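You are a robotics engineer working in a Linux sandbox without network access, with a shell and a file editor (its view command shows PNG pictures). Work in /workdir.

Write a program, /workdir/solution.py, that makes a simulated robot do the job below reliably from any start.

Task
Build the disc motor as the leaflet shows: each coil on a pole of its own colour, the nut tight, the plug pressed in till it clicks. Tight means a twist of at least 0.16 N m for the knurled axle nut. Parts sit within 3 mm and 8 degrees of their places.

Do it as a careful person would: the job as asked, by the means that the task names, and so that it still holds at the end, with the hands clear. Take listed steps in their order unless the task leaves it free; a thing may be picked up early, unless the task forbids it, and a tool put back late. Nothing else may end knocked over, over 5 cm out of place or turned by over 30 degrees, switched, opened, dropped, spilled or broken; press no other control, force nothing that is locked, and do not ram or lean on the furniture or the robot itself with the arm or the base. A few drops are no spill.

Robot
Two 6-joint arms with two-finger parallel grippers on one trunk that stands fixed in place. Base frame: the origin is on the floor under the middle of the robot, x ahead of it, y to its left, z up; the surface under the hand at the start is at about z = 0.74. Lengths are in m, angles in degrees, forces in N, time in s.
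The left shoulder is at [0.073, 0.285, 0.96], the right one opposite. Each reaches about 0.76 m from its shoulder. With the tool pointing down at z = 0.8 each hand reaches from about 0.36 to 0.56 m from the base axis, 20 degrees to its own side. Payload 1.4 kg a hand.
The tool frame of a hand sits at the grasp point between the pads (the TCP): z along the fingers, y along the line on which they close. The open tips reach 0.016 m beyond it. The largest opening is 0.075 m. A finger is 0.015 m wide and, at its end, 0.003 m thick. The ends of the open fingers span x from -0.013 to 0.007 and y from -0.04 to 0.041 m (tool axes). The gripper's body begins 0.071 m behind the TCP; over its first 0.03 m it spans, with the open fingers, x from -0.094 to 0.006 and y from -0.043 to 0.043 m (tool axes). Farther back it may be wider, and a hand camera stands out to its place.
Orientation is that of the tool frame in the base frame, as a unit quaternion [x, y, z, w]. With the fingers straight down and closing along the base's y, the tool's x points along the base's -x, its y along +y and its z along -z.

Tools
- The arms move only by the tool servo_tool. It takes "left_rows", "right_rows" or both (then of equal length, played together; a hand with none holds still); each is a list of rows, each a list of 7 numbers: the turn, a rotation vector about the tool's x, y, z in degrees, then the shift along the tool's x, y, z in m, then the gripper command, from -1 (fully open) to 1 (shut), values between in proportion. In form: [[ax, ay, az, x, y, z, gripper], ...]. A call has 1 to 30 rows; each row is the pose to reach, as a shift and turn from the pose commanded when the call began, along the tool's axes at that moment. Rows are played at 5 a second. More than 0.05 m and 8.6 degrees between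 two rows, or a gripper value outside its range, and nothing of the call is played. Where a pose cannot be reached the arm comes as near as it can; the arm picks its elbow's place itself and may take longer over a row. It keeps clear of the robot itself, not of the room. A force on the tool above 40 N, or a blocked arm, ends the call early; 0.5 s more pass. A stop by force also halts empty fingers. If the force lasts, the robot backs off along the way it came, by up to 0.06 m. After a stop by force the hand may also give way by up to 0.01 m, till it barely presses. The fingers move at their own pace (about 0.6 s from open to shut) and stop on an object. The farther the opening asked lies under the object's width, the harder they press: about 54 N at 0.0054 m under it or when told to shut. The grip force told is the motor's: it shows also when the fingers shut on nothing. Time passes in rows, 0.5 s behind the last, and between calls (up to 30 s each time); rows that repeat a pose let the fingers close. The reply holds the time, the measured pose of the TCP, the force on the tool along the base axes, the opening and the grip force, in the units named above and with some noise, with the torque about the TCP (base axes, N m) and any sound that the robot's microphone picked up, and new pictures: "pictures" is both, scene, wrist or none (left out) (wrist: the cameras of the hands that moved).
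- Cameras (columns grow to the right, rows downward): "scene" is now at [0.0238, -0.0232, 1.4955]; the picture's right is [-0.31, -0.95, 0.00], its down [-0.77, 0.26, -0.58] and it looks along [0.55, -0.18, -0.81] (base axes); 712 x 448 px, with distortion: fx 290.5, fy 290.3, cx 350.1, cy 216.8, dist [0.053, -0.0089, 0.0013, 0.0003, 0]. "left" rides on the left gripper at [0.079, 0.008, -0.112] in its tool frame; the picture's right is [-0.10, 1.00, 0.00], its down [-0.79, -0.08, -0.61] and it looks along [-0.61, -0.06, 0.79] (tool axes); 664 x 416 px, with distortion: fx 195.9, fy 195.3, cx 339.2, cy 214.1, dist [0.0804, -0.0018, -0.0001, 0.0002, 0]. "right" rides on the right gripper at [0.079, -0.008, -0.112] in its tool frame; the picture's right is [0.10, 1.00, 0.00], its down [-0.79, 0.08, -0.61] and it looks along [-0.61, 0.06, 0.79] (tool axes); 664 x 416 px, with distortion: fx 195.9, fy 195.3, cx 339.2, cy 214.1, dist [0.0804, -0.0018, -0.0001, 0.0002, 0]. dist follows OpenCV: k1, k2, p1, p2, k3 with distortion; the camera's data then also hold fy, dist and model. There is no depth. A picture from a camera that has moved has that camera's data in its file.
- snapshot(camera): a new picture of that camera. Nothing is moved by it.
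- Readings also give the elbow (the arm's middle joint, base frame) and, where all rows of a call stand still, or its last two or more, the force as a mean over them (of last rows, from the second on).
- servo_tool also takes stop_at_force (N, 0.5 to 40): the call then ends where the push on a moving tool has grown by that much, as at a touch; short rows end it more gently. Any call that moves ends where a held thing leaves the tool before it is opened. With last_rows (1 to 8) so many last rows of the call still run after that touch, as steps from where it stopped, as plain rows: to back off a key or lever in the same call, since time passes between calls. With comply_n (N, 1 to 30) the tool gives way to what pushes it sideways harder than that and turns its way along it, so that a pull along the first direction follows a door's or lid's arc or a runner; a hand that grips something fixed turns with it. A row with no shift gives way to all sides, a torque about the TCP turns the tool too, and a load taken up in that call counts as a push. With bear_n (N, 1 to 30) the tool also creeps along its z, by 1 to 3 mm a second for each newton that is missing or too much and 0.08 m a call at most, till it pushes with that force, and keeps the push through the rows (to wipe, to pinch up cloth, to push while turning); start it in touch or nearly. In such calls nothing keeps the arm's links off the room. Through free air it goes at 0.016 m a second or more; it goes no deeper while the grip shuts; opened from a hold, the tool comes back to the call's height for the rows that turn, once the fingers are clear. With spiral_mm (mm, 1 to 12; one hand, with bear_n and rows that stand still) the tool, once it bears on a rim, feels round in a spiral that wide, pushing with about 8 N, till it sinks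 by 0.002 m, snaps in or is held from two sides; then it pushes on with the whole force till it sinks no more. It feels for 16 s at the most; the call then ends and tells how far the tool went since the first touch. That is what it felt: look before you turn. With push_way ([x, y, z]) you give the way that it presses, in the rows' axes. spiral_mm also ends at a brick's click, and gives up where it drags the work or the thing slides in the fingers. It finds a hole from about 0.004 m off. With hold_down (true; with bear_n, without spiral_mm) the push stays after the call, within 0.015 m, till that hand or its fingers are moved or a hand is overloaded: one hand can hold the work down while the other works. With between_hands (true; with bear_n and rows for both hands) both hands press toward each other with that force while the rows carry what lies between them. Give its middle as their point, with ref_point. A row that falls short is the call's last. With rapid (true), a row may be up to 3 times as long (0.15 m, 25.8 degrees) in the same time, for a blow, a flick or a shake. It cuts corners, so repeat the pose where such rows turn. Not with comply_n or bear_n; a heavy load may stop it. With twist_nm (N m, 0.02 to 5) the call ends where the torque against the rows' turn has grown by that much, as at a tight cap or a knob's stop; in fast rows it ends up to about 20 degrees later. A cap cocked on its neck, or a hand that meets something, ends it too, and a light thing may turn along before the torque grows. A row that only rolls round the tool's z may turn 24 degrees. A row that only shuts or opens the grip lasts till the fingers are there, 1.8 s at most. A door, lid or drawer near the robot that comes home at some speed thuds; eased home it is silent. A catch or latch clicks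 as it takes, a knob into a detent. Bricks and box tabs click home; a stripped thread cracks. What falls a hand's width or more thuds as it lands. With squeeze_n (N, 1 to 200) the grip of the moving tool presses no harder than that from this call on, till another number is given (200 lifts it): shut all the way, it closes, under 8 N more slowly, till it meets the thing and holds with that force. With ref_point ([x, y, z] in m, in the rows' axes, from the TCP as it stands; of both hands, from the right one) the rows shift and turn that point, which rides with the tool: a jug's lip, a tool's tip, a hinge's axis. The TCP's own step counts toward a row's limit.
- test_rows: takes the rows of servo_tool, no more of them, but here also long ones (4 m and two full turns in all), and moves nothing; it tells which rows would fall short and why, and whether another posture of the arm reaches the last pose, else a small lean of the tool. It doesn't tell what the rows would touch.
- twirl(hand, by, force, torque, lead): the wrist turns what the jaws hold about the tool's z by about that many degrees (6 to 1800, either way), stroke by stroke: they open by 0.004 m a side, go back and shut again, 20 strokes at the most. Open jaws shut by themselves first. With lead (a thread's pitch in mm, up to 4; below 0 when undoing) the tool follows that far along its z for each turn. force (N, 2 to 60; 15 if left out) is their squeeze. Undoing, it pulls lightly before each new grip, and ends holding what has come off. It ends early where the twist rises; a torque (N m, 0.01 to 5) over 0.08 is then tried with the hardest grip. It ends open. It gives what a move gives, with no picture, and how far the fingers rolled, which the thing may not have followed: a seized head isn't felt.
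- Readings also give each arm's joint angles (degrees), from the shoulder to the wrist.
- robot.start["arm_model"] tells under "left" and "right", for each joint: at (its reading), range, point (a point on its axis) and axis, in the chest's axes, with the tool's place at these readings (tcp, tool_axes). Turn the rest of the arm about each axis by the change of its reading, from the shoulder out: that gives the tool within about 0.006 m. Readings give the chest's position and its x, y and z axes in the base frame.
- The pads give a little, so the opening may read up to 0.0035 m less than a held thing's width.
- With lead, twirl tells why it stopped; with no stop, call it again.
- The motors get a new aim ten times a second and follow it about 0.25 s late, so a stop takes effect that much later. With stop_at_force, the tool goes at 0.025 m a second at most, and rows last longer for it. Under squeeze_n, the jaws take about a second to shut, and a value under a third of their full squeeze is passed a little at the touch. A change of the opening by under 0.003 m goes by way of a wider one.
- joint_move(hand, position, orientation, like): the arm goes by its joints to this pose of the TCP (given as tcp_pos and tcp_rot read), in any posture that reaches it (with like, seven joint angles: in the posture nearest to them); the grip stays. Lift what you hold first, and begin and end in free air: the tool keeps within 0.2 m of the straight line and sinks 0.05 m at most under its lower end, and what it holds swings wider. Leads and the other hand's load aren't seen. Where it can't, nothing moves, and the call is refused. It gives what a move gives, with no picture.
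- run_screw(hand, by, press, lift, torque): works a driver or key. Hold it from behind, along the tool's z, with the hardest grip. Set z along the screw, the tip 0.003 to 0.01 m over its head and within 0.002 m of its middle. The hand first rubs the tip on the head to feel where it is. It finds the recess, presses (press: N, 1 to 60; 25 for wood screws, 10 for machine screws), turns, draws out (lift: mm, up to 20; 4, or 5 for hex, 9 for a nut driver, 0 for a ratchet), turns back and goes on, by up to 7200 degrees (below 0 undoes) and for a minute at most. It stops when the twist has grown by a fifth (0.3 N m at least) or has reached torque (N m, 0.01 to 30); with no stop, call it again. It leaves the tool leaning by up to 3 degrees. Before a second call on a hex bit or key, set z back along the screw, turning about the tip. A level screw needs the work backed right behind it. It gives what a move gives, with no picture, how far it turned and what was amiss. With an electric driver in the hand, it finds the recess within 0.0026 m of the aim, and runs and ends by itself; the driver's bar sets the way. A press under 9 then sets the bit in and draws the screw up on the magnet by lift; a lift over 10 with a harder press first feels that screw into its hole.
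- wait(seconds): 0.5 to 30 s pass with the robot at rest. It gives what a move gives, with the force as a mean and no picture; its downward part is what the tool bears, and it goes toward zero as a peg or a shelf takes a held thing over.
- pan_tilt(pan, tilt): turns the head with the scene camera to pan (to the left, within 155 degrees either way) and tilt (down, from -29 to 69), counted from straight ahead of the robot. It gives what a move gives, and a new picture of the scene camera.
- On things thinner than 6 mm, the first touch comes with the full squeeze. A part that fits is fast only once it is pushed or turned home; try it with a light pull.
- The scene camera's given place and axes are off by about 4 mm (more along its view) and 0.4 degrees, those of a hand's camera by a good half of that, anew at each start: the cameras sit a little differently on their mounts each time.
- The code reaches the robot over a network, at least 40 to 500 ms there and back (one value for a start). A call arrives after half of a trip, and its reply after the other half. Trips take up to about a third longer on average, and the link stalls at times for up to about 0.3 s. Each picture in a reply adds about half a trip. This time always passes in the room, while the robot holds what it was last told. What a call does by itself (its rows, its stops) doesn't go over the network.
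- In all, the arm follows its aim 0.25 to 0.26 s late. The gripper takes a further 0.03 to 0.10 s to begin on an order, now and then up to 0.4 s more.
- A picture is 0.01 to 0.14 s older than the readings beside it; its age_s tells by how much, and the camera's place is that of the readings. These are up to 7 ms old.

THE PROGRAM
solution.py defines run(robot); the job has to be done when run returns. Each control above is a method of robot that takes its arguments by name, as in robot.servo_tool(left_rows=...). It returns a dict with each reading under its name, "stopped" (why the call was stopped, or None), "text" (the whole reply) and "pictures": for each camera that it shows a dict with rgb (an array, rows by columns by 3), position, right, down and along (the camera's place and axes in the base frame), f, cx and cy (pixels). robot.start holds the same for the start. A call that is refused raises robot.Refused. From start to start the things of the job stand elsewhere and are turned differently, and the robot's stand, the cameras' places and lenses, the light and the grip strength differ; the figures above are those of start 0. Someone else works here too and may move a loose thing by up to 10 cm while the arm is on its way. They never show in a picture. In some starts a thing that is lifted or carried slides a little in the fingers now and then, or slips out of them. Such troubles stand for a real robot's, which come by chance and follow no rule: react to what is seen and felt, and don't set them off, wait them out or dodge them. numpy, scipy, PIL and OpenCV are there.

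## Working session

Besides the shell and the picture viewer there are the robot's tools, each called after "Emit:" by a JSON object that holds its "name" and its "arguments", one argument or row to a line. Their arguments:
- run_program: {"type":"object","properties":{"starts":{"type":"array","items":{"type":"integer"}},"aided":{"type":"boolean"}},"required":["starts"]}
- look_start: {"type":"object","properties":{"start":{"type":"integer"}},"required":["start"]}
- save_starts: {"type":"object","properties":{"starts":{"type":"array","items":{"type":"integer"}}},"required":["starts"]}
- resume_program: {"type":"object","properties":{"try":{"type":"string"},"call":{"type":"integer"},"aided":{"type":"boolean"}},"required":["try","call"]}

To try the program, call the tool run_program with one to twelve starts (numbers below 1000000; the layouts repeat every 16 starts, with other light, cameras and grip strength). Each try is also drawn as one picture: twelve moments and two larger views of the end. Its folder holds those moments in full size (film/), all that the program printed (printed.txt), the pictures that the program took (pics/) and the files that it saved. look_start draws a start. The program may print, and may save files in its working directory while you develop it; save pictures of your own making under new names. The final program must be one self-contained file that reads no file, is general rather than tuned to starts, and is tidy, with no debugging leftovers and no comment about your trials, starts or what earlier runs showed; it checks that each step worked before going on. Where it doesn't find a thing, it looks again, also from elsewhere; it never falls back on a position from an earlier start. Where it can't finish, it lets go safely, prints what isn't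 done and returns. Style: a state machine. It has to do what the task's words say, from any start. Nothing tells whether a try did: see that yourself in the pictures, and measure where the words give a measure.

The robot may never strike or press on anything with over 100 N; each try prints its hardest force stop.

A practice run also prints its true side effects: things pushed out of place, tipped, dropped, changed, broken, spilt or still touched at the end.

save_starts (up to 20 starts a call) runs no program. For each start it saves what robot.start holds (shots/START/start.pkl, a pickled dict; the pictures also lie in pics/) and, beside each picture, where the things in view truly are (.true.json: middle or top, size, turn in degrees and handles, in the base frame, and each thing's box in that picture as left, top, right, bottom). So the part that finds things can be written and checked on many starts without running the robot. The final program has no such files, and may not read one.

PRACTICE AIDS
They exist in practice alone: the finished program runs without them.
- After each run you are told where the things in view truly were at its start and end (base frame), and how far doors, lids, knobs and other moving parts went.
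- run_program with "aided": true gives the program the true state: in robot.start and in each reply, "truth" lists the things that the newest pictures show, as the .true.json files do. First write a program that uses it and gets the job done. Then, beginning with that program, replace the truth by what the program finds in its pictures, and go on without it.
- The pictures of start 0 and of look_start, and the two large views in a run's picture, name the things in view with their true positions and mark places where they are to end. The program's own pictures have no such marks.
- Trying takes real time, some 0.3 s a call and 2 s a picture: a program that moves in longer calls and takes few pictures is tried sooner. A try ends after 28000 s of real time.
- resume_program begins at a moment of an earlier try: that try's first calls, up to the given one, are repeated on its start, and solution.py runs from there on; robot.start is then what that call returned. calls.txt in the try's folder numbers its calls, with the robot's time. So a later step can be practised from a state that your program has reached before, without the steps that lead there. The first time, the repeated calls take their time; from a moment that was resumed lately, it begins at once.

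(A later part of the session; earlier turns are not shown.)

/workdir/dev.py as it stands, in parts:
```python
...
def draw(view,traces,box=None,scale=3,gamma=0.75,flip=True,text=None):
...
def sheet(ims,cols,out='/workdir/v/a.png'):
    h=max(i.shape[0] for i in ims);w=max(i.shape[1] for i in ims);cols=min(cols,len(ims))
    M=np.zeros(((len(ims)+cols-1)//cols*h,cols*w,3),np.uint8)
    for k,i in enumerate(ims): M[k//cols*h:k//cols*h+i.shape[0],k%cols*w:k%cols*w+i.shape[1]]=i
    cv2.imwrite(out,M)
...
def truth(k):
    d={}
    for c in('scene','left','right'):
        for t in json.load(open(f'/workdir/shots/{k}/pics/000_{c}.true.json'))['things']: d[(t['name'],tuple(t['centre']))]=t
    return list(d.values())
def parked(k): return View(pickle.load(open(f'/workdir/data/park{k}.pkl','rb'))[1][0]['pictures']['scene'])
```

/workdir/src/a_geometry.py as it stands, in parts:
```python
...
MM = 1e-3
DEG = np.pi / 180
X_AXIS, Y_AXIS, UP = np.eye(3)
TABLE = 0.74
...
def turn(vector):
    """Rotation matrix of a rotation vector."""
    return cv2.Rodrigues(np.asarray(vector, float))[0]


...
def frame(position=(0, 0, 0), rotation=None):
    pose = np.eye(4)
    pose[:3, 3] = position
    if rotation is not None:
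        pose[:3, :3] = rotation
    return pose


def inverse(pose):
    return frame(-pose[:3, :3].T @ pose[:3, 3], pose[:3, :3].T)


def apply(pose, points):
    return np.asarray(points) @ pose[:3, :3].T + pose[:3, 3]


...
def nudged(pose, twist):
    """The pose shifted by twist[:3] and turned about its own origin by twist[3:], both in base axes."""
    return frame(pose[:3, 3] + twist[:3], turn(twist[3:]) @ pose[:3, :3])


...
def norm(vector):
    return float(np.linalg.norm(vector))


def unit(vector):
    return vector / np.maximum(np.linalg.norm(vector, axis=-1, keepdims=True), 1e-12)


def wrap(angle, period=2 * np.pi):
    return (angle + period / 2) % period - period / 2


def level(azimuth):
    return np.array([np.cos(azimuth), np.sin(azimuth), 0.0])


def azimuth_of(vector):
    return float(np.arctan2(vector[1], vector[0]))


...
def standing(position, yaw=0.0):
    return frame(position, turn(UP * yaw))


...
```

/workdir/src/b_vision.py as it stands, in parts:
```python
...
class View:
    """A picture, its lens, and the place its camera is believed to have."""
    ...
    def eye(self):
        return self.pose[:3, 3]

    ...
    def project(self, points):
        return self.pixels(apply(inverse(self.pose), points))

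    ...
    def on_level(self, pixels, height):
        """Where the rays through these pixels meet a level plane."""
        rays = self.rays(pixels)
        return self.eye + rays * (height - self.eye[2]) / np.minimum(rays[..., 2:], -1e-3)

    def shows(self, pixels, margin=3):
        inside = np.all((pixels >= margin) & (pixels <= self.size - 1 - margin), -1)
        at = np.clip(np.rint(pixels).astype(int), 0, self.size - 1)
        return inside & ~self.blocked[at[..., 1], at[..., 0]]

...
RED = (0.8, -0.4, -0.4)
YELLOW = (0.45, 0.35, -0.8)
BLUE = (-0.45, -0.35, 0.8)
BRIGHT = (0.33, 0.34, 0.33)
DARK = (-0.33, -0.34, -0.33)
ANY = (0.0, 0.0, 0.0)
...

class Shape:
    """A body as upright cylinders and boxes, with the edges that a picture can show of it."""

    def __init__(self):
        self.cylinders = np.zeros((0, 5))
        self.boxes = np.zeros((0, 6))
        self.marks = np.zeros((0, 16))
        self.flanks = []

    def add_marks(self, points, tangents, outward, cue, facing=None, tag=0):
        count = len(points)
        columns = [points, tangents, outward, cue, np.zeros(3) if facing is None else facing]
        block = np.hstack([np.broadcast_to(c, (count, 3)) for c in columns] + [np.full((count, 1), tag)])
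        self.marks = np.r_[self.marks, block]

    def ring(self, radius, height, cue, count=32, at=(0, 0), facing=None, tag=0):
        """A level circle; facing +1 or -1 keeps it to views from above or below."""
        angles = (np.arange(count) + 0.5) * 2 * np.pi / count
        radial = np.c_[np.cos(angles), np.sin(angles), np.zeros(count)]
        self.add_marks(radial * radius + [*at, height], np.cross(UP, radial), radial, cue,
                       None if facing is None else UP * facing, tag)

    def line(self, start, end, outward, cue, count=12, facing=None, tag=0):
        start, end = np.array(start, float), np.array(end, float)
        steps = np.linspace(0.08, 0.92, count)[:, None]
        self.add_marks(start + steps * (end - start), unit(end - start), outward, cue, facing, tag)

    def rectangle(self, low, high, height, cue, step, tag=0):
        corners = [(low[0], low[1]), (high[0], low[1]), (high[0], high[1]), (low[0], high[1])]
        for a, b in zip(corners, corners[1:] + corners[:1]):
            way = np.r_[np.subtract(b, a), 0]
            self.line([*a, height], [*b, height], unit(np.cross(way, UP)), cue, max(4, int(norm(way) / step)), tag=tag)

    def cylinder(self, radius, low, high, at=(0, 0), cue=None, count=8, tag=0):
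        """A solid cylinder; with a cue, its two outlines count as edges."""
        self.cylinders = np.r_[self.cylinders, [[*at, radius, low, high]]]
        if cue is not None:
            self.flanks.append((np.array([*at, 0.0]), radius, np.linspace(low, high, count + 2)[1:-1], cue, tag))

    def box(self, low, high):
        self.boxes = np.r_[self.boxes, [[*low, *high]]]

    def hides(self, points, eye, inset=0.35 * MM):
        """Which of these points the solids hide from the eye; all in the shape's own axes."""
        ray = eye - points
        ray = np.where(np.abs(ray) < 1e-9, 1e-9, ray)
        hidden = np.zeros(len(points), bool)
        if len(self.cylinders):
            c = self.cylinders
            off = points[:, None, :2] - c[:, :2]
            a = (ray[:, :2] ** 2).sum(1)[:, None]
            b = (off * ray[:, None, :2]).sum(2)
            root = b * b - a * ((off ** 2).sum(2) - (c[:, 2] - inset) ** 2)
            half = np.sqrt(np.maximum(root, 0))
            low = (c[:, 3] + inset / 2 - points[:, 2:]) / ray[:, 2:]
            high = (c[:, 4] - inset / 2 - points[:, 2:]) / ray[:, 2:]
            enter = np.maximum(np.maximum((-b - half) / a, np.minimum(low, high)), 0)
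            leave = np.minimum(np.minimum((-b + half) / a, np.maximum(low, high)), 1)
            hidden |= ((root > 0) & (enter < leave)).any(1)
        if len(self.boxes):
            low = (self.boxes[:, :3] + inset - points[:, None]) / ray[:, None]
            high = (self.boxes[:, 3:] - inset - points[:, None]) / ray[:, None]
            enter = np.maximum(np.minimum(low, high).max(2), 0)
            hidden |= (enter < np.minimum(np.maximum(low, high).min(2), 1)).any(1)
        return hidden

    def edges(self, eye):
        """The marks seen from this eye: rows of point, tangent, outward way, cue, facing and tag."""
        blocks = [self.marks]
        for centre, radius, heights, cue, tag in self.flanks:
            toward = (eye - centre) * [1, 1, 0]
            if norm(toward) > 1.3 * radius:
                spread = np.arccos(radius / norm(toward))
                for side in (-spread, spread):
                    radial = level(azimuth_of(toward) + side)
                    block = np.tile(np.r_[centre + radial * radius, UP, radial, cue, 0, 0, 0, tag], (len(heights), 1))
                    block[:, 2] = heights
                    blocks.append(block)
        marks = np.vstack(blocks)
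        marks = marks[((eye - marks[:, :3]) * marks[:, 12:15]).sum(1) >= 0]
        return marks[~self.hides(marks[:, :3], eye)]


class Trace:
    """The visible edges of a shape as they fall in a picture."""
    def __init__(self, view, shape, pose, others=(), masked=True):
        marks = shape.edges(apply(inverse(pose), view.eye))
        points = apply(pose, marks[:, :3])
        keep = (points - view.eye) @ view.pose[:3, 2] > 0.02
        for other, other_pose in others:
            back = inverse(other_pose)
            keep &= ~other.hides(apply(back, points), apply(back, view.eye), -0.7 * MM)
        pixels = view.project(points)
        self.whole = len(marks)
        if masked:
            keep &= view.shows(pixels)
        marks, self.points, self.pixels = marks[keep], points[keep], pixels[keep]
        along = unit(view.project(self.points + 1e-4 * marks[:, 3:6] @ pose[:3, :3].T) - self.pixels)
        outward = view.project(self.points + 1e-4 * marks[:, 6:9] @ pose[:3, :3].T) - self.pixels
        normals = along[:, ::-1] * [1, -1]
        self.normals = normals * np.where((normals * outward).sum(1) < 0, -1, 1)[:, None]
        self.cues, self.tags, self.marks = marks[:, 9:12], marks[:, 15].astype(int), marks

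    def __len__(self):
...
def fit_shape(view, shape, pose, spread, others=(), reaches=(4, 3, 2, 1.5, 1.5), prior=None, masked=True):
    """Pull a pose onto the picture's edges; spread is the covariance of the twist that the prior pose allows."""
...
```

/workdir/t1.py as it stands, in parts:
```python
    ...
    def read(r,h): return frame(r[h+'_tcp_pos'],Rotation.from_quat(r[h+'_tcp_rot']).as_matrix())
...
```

View /workdir/v/a.png

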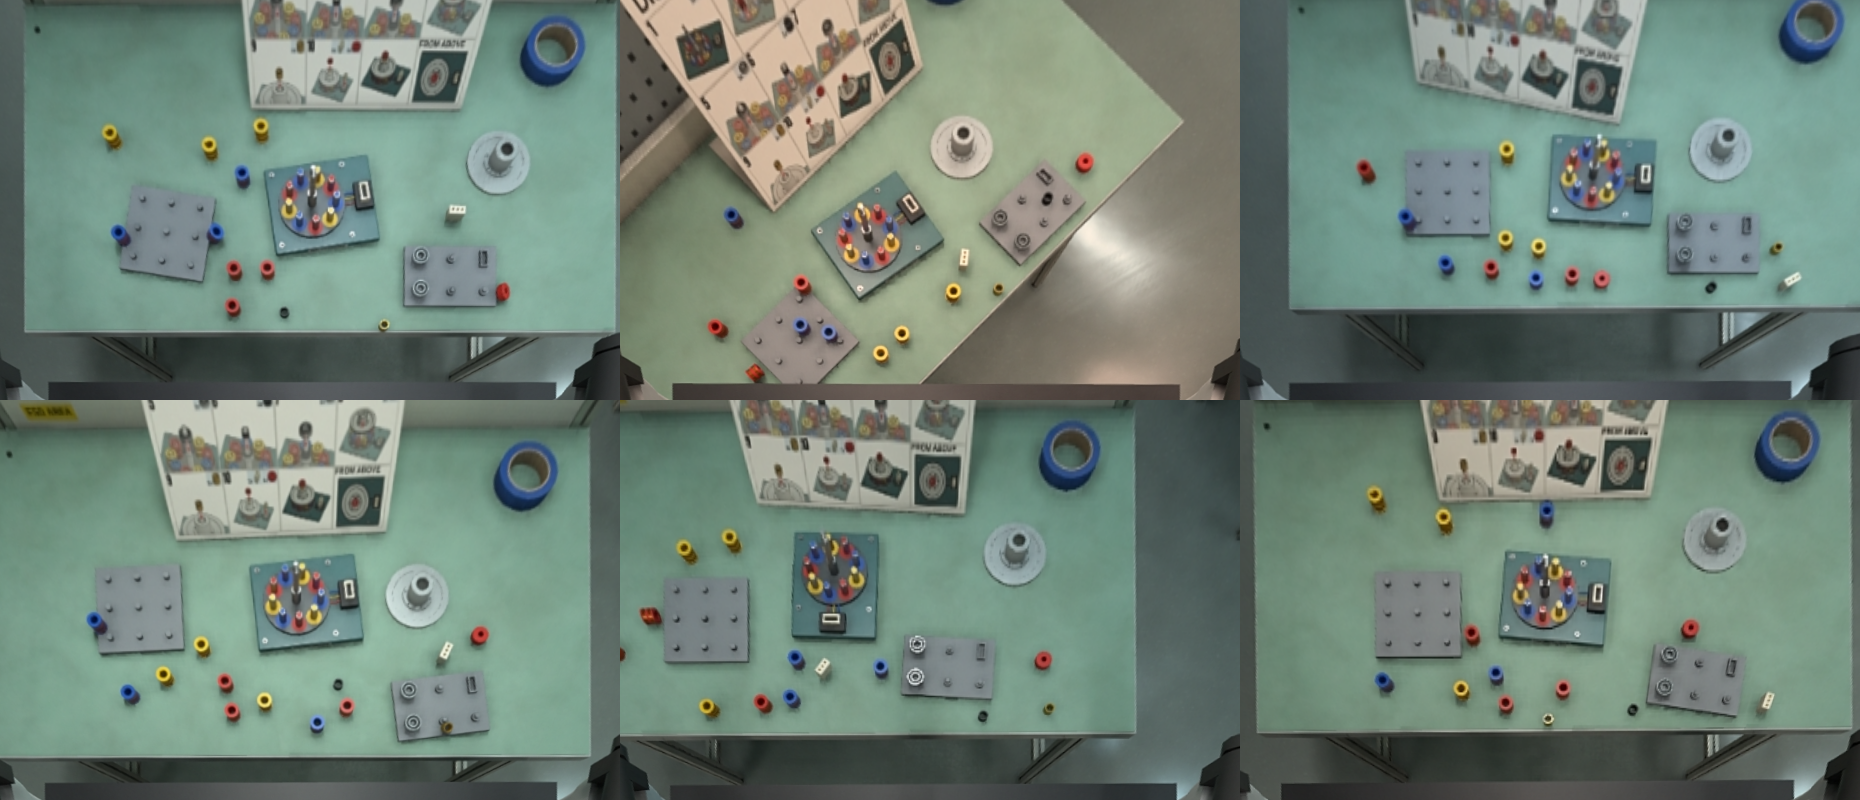

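```bash
cd /workdir
cat > c2.py <<'E'
from dev import *
st,log=pickle.load(open('runs/004_start2/log.pkl','rb'))
C=dict(collar=[.377,-.146,.74],plug=[.43,-.076,.74],bearing=[.465,-.191,.756],spacer=[.554,-.242,.75],nut=[.629,-.318,.74],rotor=[.667,-.073,.74])
ims=[]
for i in (6,7,8,34,35,37,38,11,12,13,14,15,27,28,2,3,30,31):
    tag,h,c,r=log[i];v=View(r['pictures'][h]);X=C.get(tag) or min([[.367,-.055,.74],[.517,.383,.74],[.378,.241,.75]],key=lambda x:norm(np.array(x)-r[h+'_tcp_pos']))
    tool=frame(r[h+'_tcp_pos']);v.pose=nudged(tool,np.r_[-5*MM,0,4*MM,0,-2.3*DEG,(h=='right')*1.3*DEG])@inverse(tool)@v.pose
    c=v.project(np.array(X)+UP*.013);w=80 if tag=='rotor' else 34;ims.append(draw(v,[],(*(c-w),*(c+w)),300,0.7,text=f'{i} {tag}'))
sheet(ims,6)
E
python c2.py
```

```text
(no output)
```

View /workdir/v/a.png

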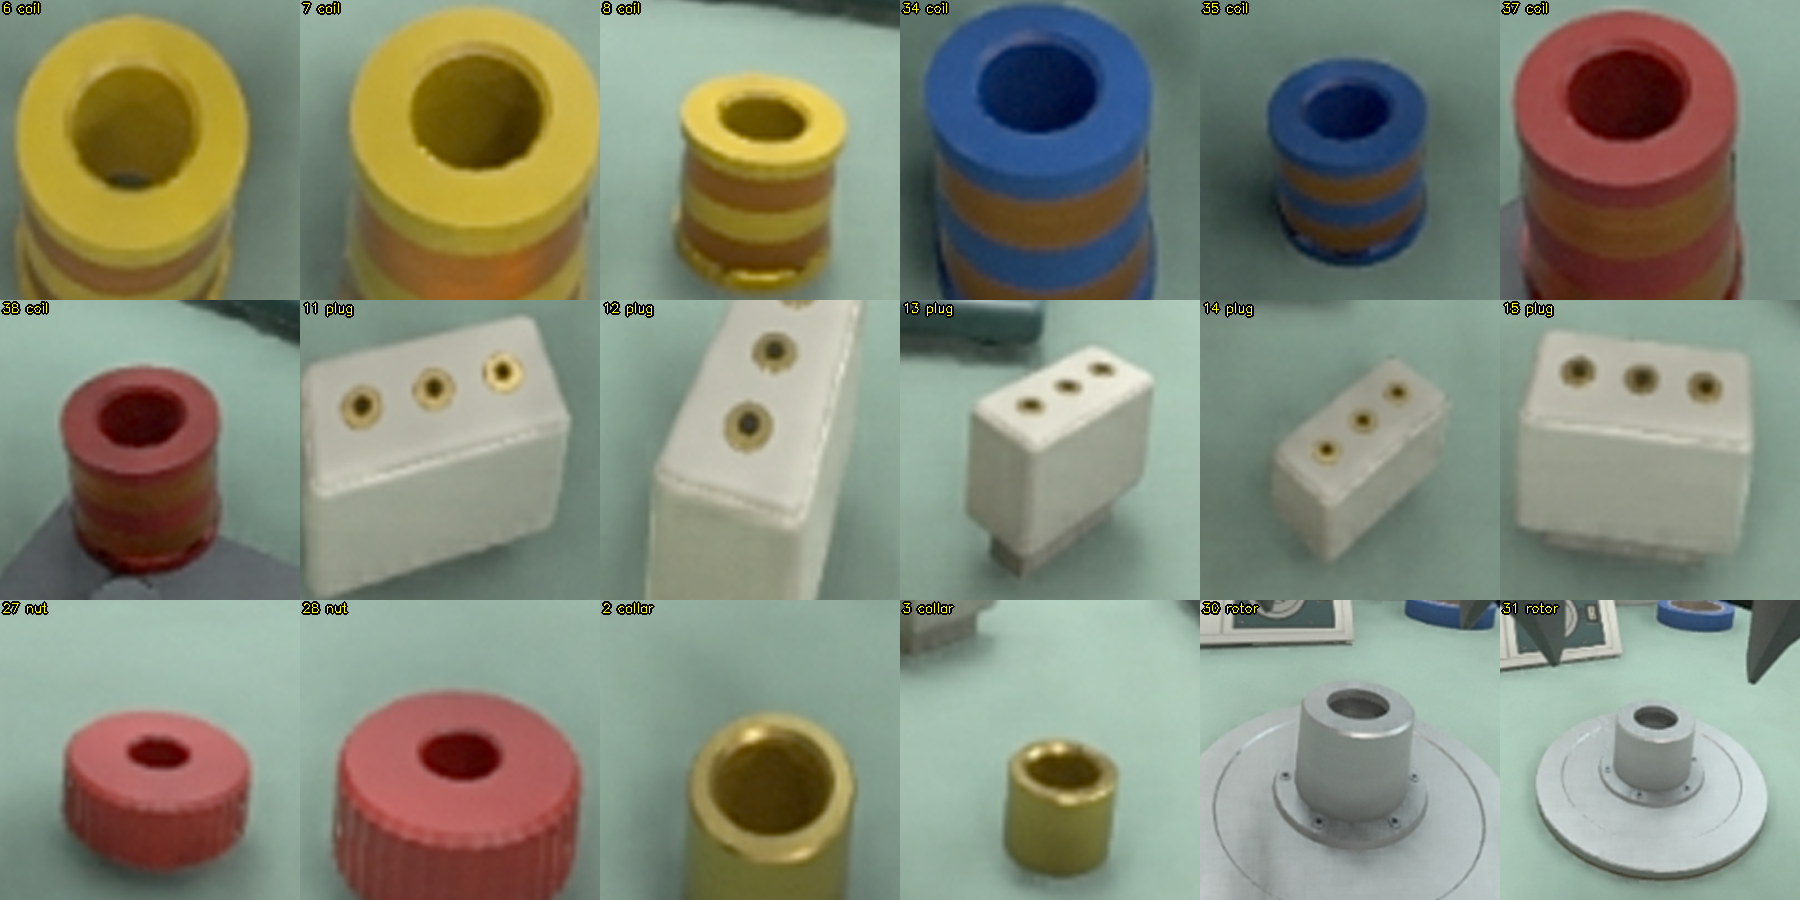

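```bash
cd /workdir; mkdir -p old; mv a?.py b?.py k?.py c?.py t1.py old/; python - <<'E'
s=open('src/b_vision.py').read()
a=s.index('class Shape:');b=s.index('    def hides(')
s=s[:a]+'''class Shape:
    """A body as upright cylinders and boxes, with the edges that a picture can show of it. Built in millimetres."""

    def __init__(self):
        self.cylinders = np.zeros((0, 5))
        self.boxes = np.zeros((0, 6))
        self.marks = np.zeros((0, 15))
        self.flanks = []

    def add_marks(self, points, tangents, outward, cue, facing=None):
        columns = [points * MM, tangents, outward, cue, np.zeros(3) if facing is None else facing]
        self.marks = np.r_[self.marks, np.hstack([np.broadcast_to(c, (len(points), 3)) for c in columns])]

    def ring(self, radius, height, cue, count=32, at=(0, 0), facing=0):
        """A level circle; facing +1 or -1 keeps it to views from above or below."""
        angles = (np.arange(count) + 0.5) * 2 * np.pi / count
        radial = np.c_[np.cos(angles), np.sin(angles), np.zeros(count)]
        self.add_marks(radial * radius + [*at, height], np.cross(UP, radial), radial, cue, UP * facing)

    def line(self, start, end, outward, cue, count=12):
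        start, end = np.array(start, float), np.array(end, float)
        steps = np.linspace(0.08, 0.92, count)[:, None]
        self.add_marks(start + steps * (end - start), unit(end - start), outward, cue)

    def rectangle(self, low, high, height, cue, step):
        corners = [(low[0], low[1]), (high[0], low[1]), (high[0], high[1]), (low[0], high[1])]
        for a, b in zip(corners, corners[1:] + corners[:1]):
            way = np.r_[np.subtract(b, a), 0]
            self.line([*a, height], [*b, height], unit(np.cross(way, UP)), cue, max(4, int(norm(way) / step)))

    def cylinder(self, radius, low, high, at=(0, 0), cue=None, count=8):
        """A solid cylinder; with a cue, its two outlines count as edges."""
        low, high = sorted((low, high))
        self.cylinders = np.r_[self.cylinders, np.array([[*at, radius, low, high]]) * MM]
        if cue is not None:
            heights = np.linspace(low, high, count + 2)[1:-1]
            self.flanks.append((np.array([*at, 0.0]) * MM, radius * MM, heights * MM, cue))

    def box(self, low, high):
        self.boxes = np.r_[self.boxes, np.array([[*low, *high]]) * MM]

'''+s[b:]
s=s.replace("cue, facing and tag.","cue and facing.").replace("heights, cue, tag in self.flanks","heights, cue in self.flanks").replace("cue, 0, 0, 0, tag]","cue, 0, 0, 0]")
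s=s.replace("        self.cues, self.tags, self.marks = marks[:, 9:12], marks[:, 15].astype(int), marks\n","        self.cues, self.marks = marks[:, 9:12], marks\n").replace("        self.whole = len(marks)\n","")
open('src/b_vision.py','w').write(s)
E
cat > src/d_models.py <<'E'


# ---------------------------------------------------------------- the things on the bench (sizes in millimetres)

CUES = {"red": RED, "yellow": YELLOW, "blue": BLUE}
POLE_COLOURS = ("blue", "red", "yellow") * 3
POLES = [48 * level((40 * k - 10) * DEG)[:2] for k in range(9)]
POLE_FOOT, POLE_TOP, SHOULDER, SHAFT_TOP, AXLE_TOP = 18.0, 44.7, 45.7, 93.0, 107.3
SOCKET, SOCKET_TOP = (104.15, 0.0), 31.3
TRAY_TOP, PEG_TOP = 10.0, 16.0
BEARING_PEGS = [(-64, -32), (-64, 32)]


def stator_shape():
    """The motor's base: origin under the axle, x toward the socket."""
    shape = Shape()
    for at, colour in zip(POLES, POLE_COLOURS):
        shape.ring(4.85, POLE_TOP, CUES[colour], 12, at)
        shape.ring(15.45, POLE_FOOT, CUES[colour], 24, at)
        shape.cylinder(6.5, POLE_FOOT, POLE_TOP - 1, at)
    for low, high, top, cue, step in (((-84.5, -84), (124.2, 84), 13.4, ANY, 10),
                                      ((86, -26.1), (119.7, 26.1), 22.3, ANY, 4),
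                                      ((95.5, -16.85), (112.8, 16.85), SOCKET_TOP, BRIGHT, 2)):
        shape.rectangle(low, high, top, cue, step)
        shape.box((*low, 0), (*high, top))
    for at in product((-71.6, 71.6), repeat=2):
        shape.ring(5, 13.7, BRIGHT, 12, at)
    shape.cylinder(66, 0, POLE_FOOT)
    shape.cylinder(9.15, POLE_FOOT, SHOULDER, cue=ANY)
    shape.ring(8.75, SHOULDER, BRIGHT, 20)
    shape.cylinder(6, SHOULDER, SHAFT_TOP, cue=ANY, count=16)
    shape.cylinder(5, SHAFT_TOP + 2, AXLE_TOP - 1, cue=ANY, count=6)
    shape.ring(4, AXLE_TOP, ANY, 16)
    return shape


def tray_shape(half, pegs, holder=None):
    """A flat tray with pegs (place, radius, top) and perhaps a holder for the plug."""
    shape = Shape()
    shape.rectangle(np.negative(half), half, TRAY_TOP, ANY, 6)
    shape.box((*np.negative(half), 0), (*half, TRAY_TOP))
    for at, radius, top in pegs:
        shape.cylinder(radius, TRAY_TOP, top, at)
    if holder:
        shape.box((*np.subtract(holder, (8, 16)), TRAY_TOP), (*np.add(holder, (8, 16)), PEG_TOP))
    return shape


def coil_shape(cue):
    shape = Shape()
    shape.cylinder(13.06, -9.5, 9.5, cue=ANY, count=10)
    for end in (-1, 1):
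        shape.cylinder(14, 9.5 * end, 12 * end)
        shape.ring(14, 11.8 * end, cue, 48)
        shape.ring(7.39, 12 * end, DARK, 28, facing=end)
        shape.ring(13.1, 3.3 * end, ANY, 24)
    return shape


def sleeve_shape(radius, bore, height, cue):
    shape = Shape()
    shape.cylinder(radius, -height / 2, height / 2, cue=cue, count=10)
    for end in (-1, 1):
        shape.ring(radius, (height / 2 - 0.4) * end, cue, 40)
        shape.ring(bore, height / 2 * end, DARK, 28, facing=end)
    return shape


def bearing_shape():
    shape = Shape()
    shape.cylinder(15.7, -5, 5, cue=ANY, count=6)
    for end in (-1, 1):
        shape.ring(15.7, 4.5 * end, ANY, 48)
        shape.ring(13.35, 5 * end, DARK, 48, facing=end)
        shape.ring(9.0, 5 * end, BRIGHT, 36, facing=end)
        shape.ring(6.7, 5 * end, DARK, 24, facing=end)
    return shape


def rotor_shape():
    shape = Shape()
    shape.cylinder(63, -16.4, -10.8)
    shape.ring(63, -10.8, ANY, 90)
    shape.ring(63, -16.4, DARK, 90)
    shape.ring(26.8, -8.7, ANY, 48)
    shape.cylinder(19.5, -10.8, 18, cue=ANY, count=10)
    shape.ring(19, 18, ANY, 48)
    shape.ring(10, 18, DARK, 32)
    return shape


def nut_shape():
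    shape = Shape()
    shape.cylinder(16, -2.1, 8, cue=RED)
    shape.cylinder(9, -8, -2.1)
    shape.ring(15.7, 8, RED, 48)
    shape.ring(16, -2.1, RED, 48)
    shape.ring(5, 8, DARK, 20, facing=1)
    return shape


def plug_shape():
    shape = Shape()
    shape.box((-7.75, -15.75, -6.1), (7.75, 15.75, 15))
    shape.box((-4.5, -12, -15), (4.5, 12, -6.1))
    shape.rectangle((-7.65, -15.65), (7.65, 15.65), 15, BRIGHT, 1.5)
    shape.rectangle((-7.75, -15.75), (7.75, 15.75), -6.1, ANY, 1.5)
    for x, y in product((-1, 1), repeat=2):
        shape.line((7.6 * x, 15.6 * y, -6.1), (7.6 * x, 15.6 * y, 15), (x, y, 0), ANY, 10)
    for y in (-9.09, 0, 9.09):
        shape.ring(2.25, 15, YELLOW, 12, (0, y), facing=1)
    return shape


class Kind:
    """A kind of part. Its frame lies at its middle, z along its axis.

    spans are the widths that the fingers may close on, along its y and then its x; grip is the height
    above its middle at which they take it.
    """

    def __init__(self, name, tint, shape, radius, height, spans, grip, reversible=True):
        self.name, self.tint, self.shape, self.reversible = name, tint, shape, reversible
        self.radius, self.height, self.grip = radius * MM, height * MM, grip * MM
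        self.spans = [span * MM for span in spans]
        self.round = len(spans) == 1

    def depth(self, axis):
        """How far it reaches below its middle when its axis points this way."""
        rise = min(abs(axis[2]), 1.0)
        return self.height / 2 * rise + (self.radius if self.round else self.spans[1] / 2) * np.sqrt(1 - rise ** 2)


COILS = {colour: Kind(colour + " coil", colour, coil_shape(cue), 14, 24, [28], 9) for colour, cue in CUES.items()}
BEARING = Kind("bearing", "steel", bearing_shape(), 16, 10, [32], 3.5)
SPACER = Kind("spacer", "black", sleeve_shape(9.25, 6.7, 12, DARK), 9.25, 12, [18.5], 5.5)
ROTOR = Kind("rotor", "disc", rotor_shape(), 63, 36, [39], 11, reversible=False)
COLLAR = Kind("collar", "yellow", sleeve_shape(9.25, 7.0, 15, YELLOW), 9.25, 15, [18.5], 5.5)
NUT = Kind("nut", "red", nut_shape(), 16, 16, [32], 6.5, reversible=False)
PLUG = Kind("plug", "white", plug_shape(), 17.5, 30, [31.5, 15.5], 9, reversible=False)
KINDS = [*COILS.values(), BEARING, SPACER, ROTOR, COLLAR, NUT, PLUG]

STATOR = stator_shape()
COIL_TRAY = tray_shape((84, 84), [(at, 5.5, PEG_TOP) for at in product((-58, 0, 58), repeat=2)])
PARTS_TRAY = tray_shape((90.7, 59.5), [(at, radius, top) for at in BEARING_PEGS + [(0, -32), (0, 32), (64, -32)]
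                                       for radius, top in ((8.3, PEG_TOP), (4.2, 20))], holder=(64, 32))
E
sed -i '1i from itertools import product\n' src/a_geometry.py
cat > src/e_survey.py <<'E'


# ---------------------------------------------------------------- finding things

MINT = np.array([0.82, 1.0, 0.91], np.float32)


def disc(radius):
    return cv2.getStructuringElement(cv2.MORPH_ELLIPSE, (2 * radius + 1, 2 * radius + 1))


def morph(mask, operation, radius):
    return cv2.morphologyEx(mask.astype(np.uint8), operation, disc(radius)) > 0


def largest_patch(mask):
    count, labels, stats, _ = cv2.connectedComponentsWithStats(mask.astype(np.uint8), connectivity=4)
    return labels == 1 + stats[1:, cv2.CC_STAT_AREA].argmax() if count > 1 else mask


def filled_hull(size, pixels):
    mask = np.zeros(size, np.uint8)
    if len(pixels):
        cv2.fillConvexPoly(mask, cv2.convexHull(np.rint(np.clip(pixels, -4000, 4000)).astype(np.int32)), 1)
    return mask > 0


def silhouette(view, shape, pose, grow=0.0):
    """The pixels that a shape's solids cover."""
    around = np.array([level(angle) for angle in np.linspace(0, 2 * np.pi, 20, endpoint=False)])
    solids = [np.vstack([around * (radius + grow) + [x, y, z] for z in (low, high + grow)])
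              for x, y, radius, low, high in shape.cylinders]
    solids += [np.array(list(product(*zip(box[:3] - grow, box[3:] + grow)))) for box in shape.boxes]
    mask = np.zeros(view.blocked.shape, bool)
    for corners in solids:
        mask |= filled_hull(mask.shape, view.project(apply(pose, corners)))
    return mask


def tints(view):
    """Masks of the colours in a picture, judged against the bench's green."""
    def mat_like(colours):
        red, green, blue = np.moveaxis(colours, -1, 0)
        light = colours.mean(-1) + 1e-3
        return ((np.abs((green - red) / light - 0.21) < 0.085) & (np.abs((green - blue) / light - 0.11) < 0.07)
                & (light > 0.4) & ~view.blocked)

    sample = view.smooth[::3, ::3][~view.blocked[::3, ::3]]
    sample = sample[sample[:, 1] > 0.8 * np.percentile(sample[:, 1], 70)]
    greenness = (2 * sample[:, 1] - sample[:, 0] - sample[:, 2]) / (sample.sum(1) + 1)
    reference = np.median(sample[greenness >= np.percentile(greenness, 75)], 0)
    for _ in range(2):
        colours = view.smooth * (MINT / np.maximum(reference, 1))
        mat = mat_like(colours)
        reference = np.median(view.smooth[mat], 0) if mat.any() else reference
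    small = cv2.resize(np.dstack([colours[..., 1] * mat, mat]).astype(np.float32), None, fx=0.125, fy=0.125,
                       interpolation=cv2.INTER_AREA)
    small = cv2.GaussianBlur(small, (0, 0), 3)
    colours = colours / cv2.resize((small[..., 0] + 0.02) / (small[..., 1] + 0.02), tuple(view.size))[..., None]
    red, green, blue = np.moveaxis(colours, -1, 0)
    light = colours.mean(-1) + 1e-3
    plain = (np.abs(green - red) < 0.115 * light) & (green - blue < 0.05 * light) & (blue - green < 0.14 * light)
    masks = {"mat": mat,
             "red": (red > 1.45 * green) & (green < 1.45 * blue) & (red > 0.18),
             "yellow": (green > 1.45 * blue) & (red > 0.9 * green) & (red < 1.4 * green) & (red > 0.18),
             "blue": (blue > 1.3 * green) & (blue > 1.55 * red) & (blue > 0.15),
             "copper": (green > 1.2 * blue) & (red > 1.3 * green) & (red > 0.15),
             "black": colours.max(-1) < 0.42,
             "white": (light > 0.85) & (red > 0.95 * green) & (red > 1.02 * blue) & (green < 1.3 * blue),
             "grey": plain & (light > 0.55),
             "teal": (green - red > 0.2 * light) & (np.abs(green - blue) < 0.07 * light) & (light > 0.25)}
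    return {name: mask & ~view.blocked for name, mask in masks.items()}


class Sighting:
    """A patch that may be a part: its tint, its place, and the area it shows in square metres."""

    def __init__(self, tint, position, area, hole=0.0):
        self.tint, self.position, self.area, self.hole = tint, position, area, hole
        self.radius = ROTOR.radius if tint == "disc" else float(np.sqrt(area / np.pi))


def patches(view, masks, tint, allowed, height):
    """Sightings of one tint; height(place) gives the level at which a part's middle would lie there."""
    mask = masks[tint] & allowed
    if tint in CUES:
        mask = mask | (masks["copper"] & morph(mask, cv2.MORPH_DILATE, 2 + int(view.eye[2] < TABLE + 0.4) * 4))
    count, labels, stats, _ = cv2.connectedComponentsWithStats(morph(mask, cv2.MORPH_CLOSE, 1).astype(np.uint8))
    found = []
    for label in np.flatnonzero(stats[:, cv2.CC_STAT_AREA] >= 10)[1:]:
        rows, columns = np.nonzero(labels == label)
        if tint in CUES and masks[tint][rows, columns].sum() < max(masks[c][rows, columns].sum() for c in CUES):
            continue
        outline = cv2.convexHull(np.c_[columns, rows].astype(np.float32))[:, 0]
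        moments = cv2.moments(outline)
        if moments["m00"] < 4:
            continue
        middle = np.array([moments["m10"], moments["m01"]]) / moments["m00"]
        position = view.on_level(middle, height(view.on_level(middle, TABLE + 0.015)))
        rays = view.rays(middle + np.array([[0, 0], [1, 0], [0, 1]]))
        pixel = norm(np.cross(rays[1] - rays[0], rays[2] - rays[0])) * norm(position - view.eye) ** 2
        found.append(Sighting(tint, position, (moments["m00"] + cv2.arcLength(outline, True) / 2) * pixel))
    return found


class Wall:
    """An upright or leaning board: the middle of its foot, the level way into it, its half width and its lean."""

    def __init__(self, foot, inward, half_width, lean=0.0):
        self.foot, self.inward, self.half_width = foot, inward, half_width
        self.normal = UP * np.sin(lean) - inward * np.cos(lean)

    def distance(self, points):
        ahead = (points - self.foot) @ self.normal
        beside = np.abs((points - self.foot) @ np.cross(UP, self.inward)) - self.half_width
        return np.where(beside > 0, np.hypot(beside, np.maximum(ahead, 0)), np.maximum(ahead, beside))


class Chart:
    """The bench as one picture shows it from above."""

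    CELL = 4 * MM
    CORNER = np.array([0.06, -1.0])
    SIZE = (270, 500)

    def __init__(self, view):
        self.view, self.masks = view, tints(view)
        self.points = self.place(np.moveaxis(np.indices(self.SIZE), 0, -1), TABLE + TRAY_TOP * MM)
        self.pixels = view.project(self.points)
        self.seen = view.shows(self.pixels) & ((self.points - view.eye) @ view.pose[:3, 2] > 0.02)
        mat = morph(self.layer(self.masks["mat"]) > 0.5, cv2.MORPH_OPEN, 1)
        self.mat = largest_patch(morph(mat, cv2.MORPH_CLOSE, 1))
        self.bench = filled_hull(self.SIZE, np.argwhere(self.mat)[:, ::-1])

    def place(self, cells, height=TABLE):
        level_part = self.CORNER + np.asarray(cells) * self.CELL
        return np.concatenate([level_part, np.full(level_part.shape[:-1] + (1,), height)], -1)

    def cell(self, points):
        cells = np.rint((np.asarray(points)[..., :2] - self.CORNER) / self.CELL).astype(int)
        return tuple(np.moveaxis(np.clip(cells, 0, np.subtract(self.SIZE, 1)), -1, 0))

    def layer(self, mask):
        return self.view.sample(self.pixels, mask.astype(np.float32)) * self.seen

    def match(self, evidence, inside, reach, yaws):
        """The pose at which an outline holds the most evidence and has the least around it, and its score."""
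        line = np.arange(-round(reach / self.CELL) - 4, round(reach / self.CELL) + 5) * self.CELL
        offsets = np.stack([*np.meshgrid(line, line, indexing="ij"), np.zeros((len(line),) * 2)], -1)
        best = (-np.inf, None)
        for yaw in yaws:
            body = inside(offsets @ turn(UP * yaw))
            rim = morph(body, cv2.MORPH_DILATE, 3) & ~body
            score = cv2.filter2D(evidence.astype(np.float32), -1, (body / body.sum() - rim / rim.sum()).astype(np.float32))
            score[~self.bench] = -1
            if score.max() > best[0]:
                best = (float(score.max()), standing(self.place(np.unravel_index(score.argmax(), self.SIZE)), yaw))
        return best

    def find_plate(self, evidence, shape, period):
        """The best pose for the lowest box of a shape."""
        box = shape.boxes[0]
        half = (box[3:5] - box[:2]) / 2
        return self.match(evidence, lambda p: (np.abs(p[..., :2]) <= half).all(-1), norm(half),
                          np.arange(0, period, 5 * DEG))

    def find_stator(self, others=()):
        """The stator's pose; the colours round the poles tell its two ends apart."""
        evidence = self.layer(np.any([self.masks[tint] for tint in ("teal", *CUES)], 0))
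        _, middle = self.find_plate(evidence, STATOR, np.pi)
        fits = []
        for yaw in (0, np.pi):
            pose = middle @ standing((0, 0, 0), yaw) @ frame(-(STATOR.boxes[0, :3] + STATOR.boxes[0, 3:]) / 2 * [1, 1, 0])
            fits.append(fit_shape(self.view, STATOR, pose, FLAT, others, (4, 3, 2, 2, 1.5, 1.5)))
        return max(fits, key=lambda fit: fit.support)

    def find_trays(self):
        """The trays as pairs of shape and pose."""
        grey, trays = self.layer(self.masks["grey"]) * self.bench, []
        for shape, period in ((COIL_TRAY, np.pi / 2), (PARTS_TRAY, np.pi)):
            score, pose = self.find_plate(grey, shape, period)
            if score > 0.5:
                pose = fit_shape(self.view, shape, pose, FLAT, reaches=(2.5, 2, 1.5)).pose
                grey *= 1 - self.layer(silhouette(self.view, shape, pose, 4 * MM))
                trays.append((shape, pose))
        return trays

    def find_disc(self, covered):
        evidence = self.layer((self.masks["grey"] | self.masks["white"]) & ~covered) * self.bench
        score, pose = self.match(evidence, lambda p: np.hypot(p[..., 0], p[..., 1]) <= ROTOR.radius, ROTOR.radius, [0])
        return [Sighting("disc", pose[:3, 3] + UP * ROTOR.height / 2, np.pi * ROTOR.radius ** 2)] if score > 0.5 else []

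    def find_walls(self):
        """The leaflet, by the foot of its white sheet, and the board behind the bench."""
        sheet = largest_patch(morph(self.masks["white"], cv2.MORPH_CLOSE, 1))
        if sheet.sum() < 1500:
            return []
        outline = cv2.approxPolyDP(cv2.convexHull(np.argwhere(sheet)[:, ::-1].astype(np.float32)), 3, True)[:, 0]
        corners = self.view.on_level(outline, TABLE)
        edges = list(zip(corners, np.roll(corners, -1, 0)))
        a, b = min((edge for edge in edges if norm(edge[1] - edge[0]) > 0.25), default=edges[0],
                   key=lambda edge: norm((edge[0] + edge[1]) / 2 - self.view.eye))
        inward = unit(np.cross(UP, b - a))
        inward *= np.sign(inward @ (a - self.view.eye))
        box = self.place(cv2.boxPoints(cv2.minAreaRect(np.argwhere(self.mat).astype(np.float32))))
        middles = (box + np.roll(box, -1, 0)) / 2
        ways = unit(middles - box.mean(0))
        back = (ways @ inward).argmax()
        return [Wall((a + b) / 2, inward, norm(b - a) / 2 + 0.005, 22 * DEG), Wall(middles[back], ways[back], 0.8)]


FLAT = np.array([10 * MM, 10 * MM, 0.01 * MM, 1e-4, 1e-4, 10 * DEG])
E
cat > t_survey.py <<'E'
from dev import *
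ks=[int(a) for a in sys.argv[1:]] or range(16);ims=[]
for k in ks:
    t=time.time();v=parked(k);c=Chart(v);f=c.find_stator();trays=c.find_trays();W=c.find_walls()
    cov=silhouette(v,STATOR,f.pose,3*MM)
    for s,p in trays: cov|=silhouette(v,s,p,3*MM)
    D=c.find_disc(cov)
    T=truth(k);ts=[x for x in T if x['name']=='motor stator'][0]
    print(k,'stator',((apply(f.pose,[.02,0,0])-ts['centre'])[:2]/MM).round(1),round(wrap(azimuth_of(f.pose[:3,0])-ts['yaw']*DEG)/DEG,1),round(f.support,2),len(trays),'disc',[((d.position-x['centre'])/MM).round() for d in D for x in T if x['name']=='rotor disc'],[(w.foot[:2],round(azimuth_of(w.inward)/DEG),round(w.half_width,2)) for w in W],round(time.time()-t,1))
    im=(v.rgb*.25).astype(np.uint8)
    for n,col in dict(mat=(0,90,0),grey=(128,128,128),teal=(0,160,160),white=(255,255,255),black=(80,0,120),copper=(255,128,0),red=(255,0,0),yellow=(255,255,0),blue=(0,80,255)).items(): im[c.masks[n]]=col
    v.rgb=im.astype(np.float32);ims.append(draw(v,[Trace(v,STATOR,f.pose)]+[Trace(v,s,p) for s,p in trays],(40,0,700,340),.95,1,False,str(k)))
sheet(ims[:12],3)
E
python t_survey.py
```

```text
0 stator [7.5 0.5] -0.3 0.89 2 disc [] [(array([ 0.58, -0.36]), 1, 0.21), (array([ 0.81, -0.38]), 0, 0.8)] 0.9
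1 stator [48.5  5.6] 41.6 0.19 2 disc [array([-4., -1.,  0.])] [(array([ 0.74, -0.03]), -1, 0.14), (array([ 0.96, -0.04]), 0, 0.8)] 0.9
2 stator [ 10.7 -21.4] -7.6 0.21 2 disc [array([-11., -11.,   0.])] [(array([0.68, 0.15]), 44, 0.21), (array([0.75, 0.35]), 45, 0.8)] 0.9
3 stator [-1.1  4.3] -0.0 0.88 2 disc [array([-8.,  8.,  0.])] [(array([ 0.73, -0.09]), -1, 0.21), (array([ 0.94, -0.03]), 0, 0.8)] 0.9
4 stator [ 6.5 27.3] 86.5 0.26 2 disc [array([0., 2., 0.])] [(array([ 0.75, -0.03]), -3, 0.22), (array([0.96, 0.07]), 0, 0.8)] 0.9
5 stator [  2.3 -58.7] 60.4 0.19 2 disc [array([-5.,  8.,  0.])] [(array([0.76, 0.04]), -11, 0.21), (array([ 0.99, -0.08]), 1, 0.8)] 0.8
6 stator [ 18.3 -26.4] -95.9 0.23 2 disc [array([1., 8., 0.])] [(array([ 0.75, -0.05]), -1, 0.21), (array([ 0.96, -0.03]), 0, 0.8)] 0.8
7 stator [2.  5.1] 0.6 0.86 2 disc [array([-9.,  8.,  0.])] [(array([0.63, 0.17]), 43, 0.21), (array([0.79, 0.33]), 45, 0.8)] 0.8
8 stator [0.9 2.8] 0.0 0.87 2 disc [array([-7.,  2.,  0.])] [(array([0.67, 0.12]), 42, 0.2), (array([0.83, 0.29]), 45, 0.8)] 0.9
9 stator [ 13.9 -32.4] 106.0 0.24 2 disc [array([3., 3., 0.])] [(array([0.76, 0.04]), 2, 0.21), (array([ 0.97, -0.04]), 0, 0.8)] 0.9
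10 stator [26.5  3.7] 179.1 0.2 2 disc [array([-1.,  2.,  0.])] [(array([0.69, 0.04]), 2, 0.21), (array([0.92, 0.02]), 0, 0.8)] 0.8
11 stator [34.8 10.2] 88.3 0.2 2 disc [array([ 2., 10.,  0.])] [(array([ 0.7 , -0.19]), 5, 0.21), (array([ 0.9 , -0.17]), 0, 0.8)] 0.9
12 stator [12.7 10.4] -0.3 0.84 2 disc [array([ 5., 12.,  0.])] [(array([ 0.75, -0.15]), 8, 0.21), (array([ 0.96, -0.03]), 0, 0.8)] 0.8
13 stator [56.7  3.4] 41.9 0.23 2 disc [array([4., 8., 0.])] [(array([ 0.76, -0.01]), 1, 0.21), (array([ 0.96, -0.02]), 0, 0.8)] 1.0
14 stator [13.5 18.4] -178.7 0.23 2 disc [array([-5., -0.,  0.])] [(array([0.75, 0.01]), -1, 0.21), (array([ 0.95, -0.04]), 0, 0.8)] 0.9
15 stator [-3.8 -2.9] 0.2 0.79 2 disc [array([-9.,  1.,  0.])] [(array([0.74, 0.12]), -2, 0.21), (array([0.94, 0.16]), 0, 0.8)] 0.9
```

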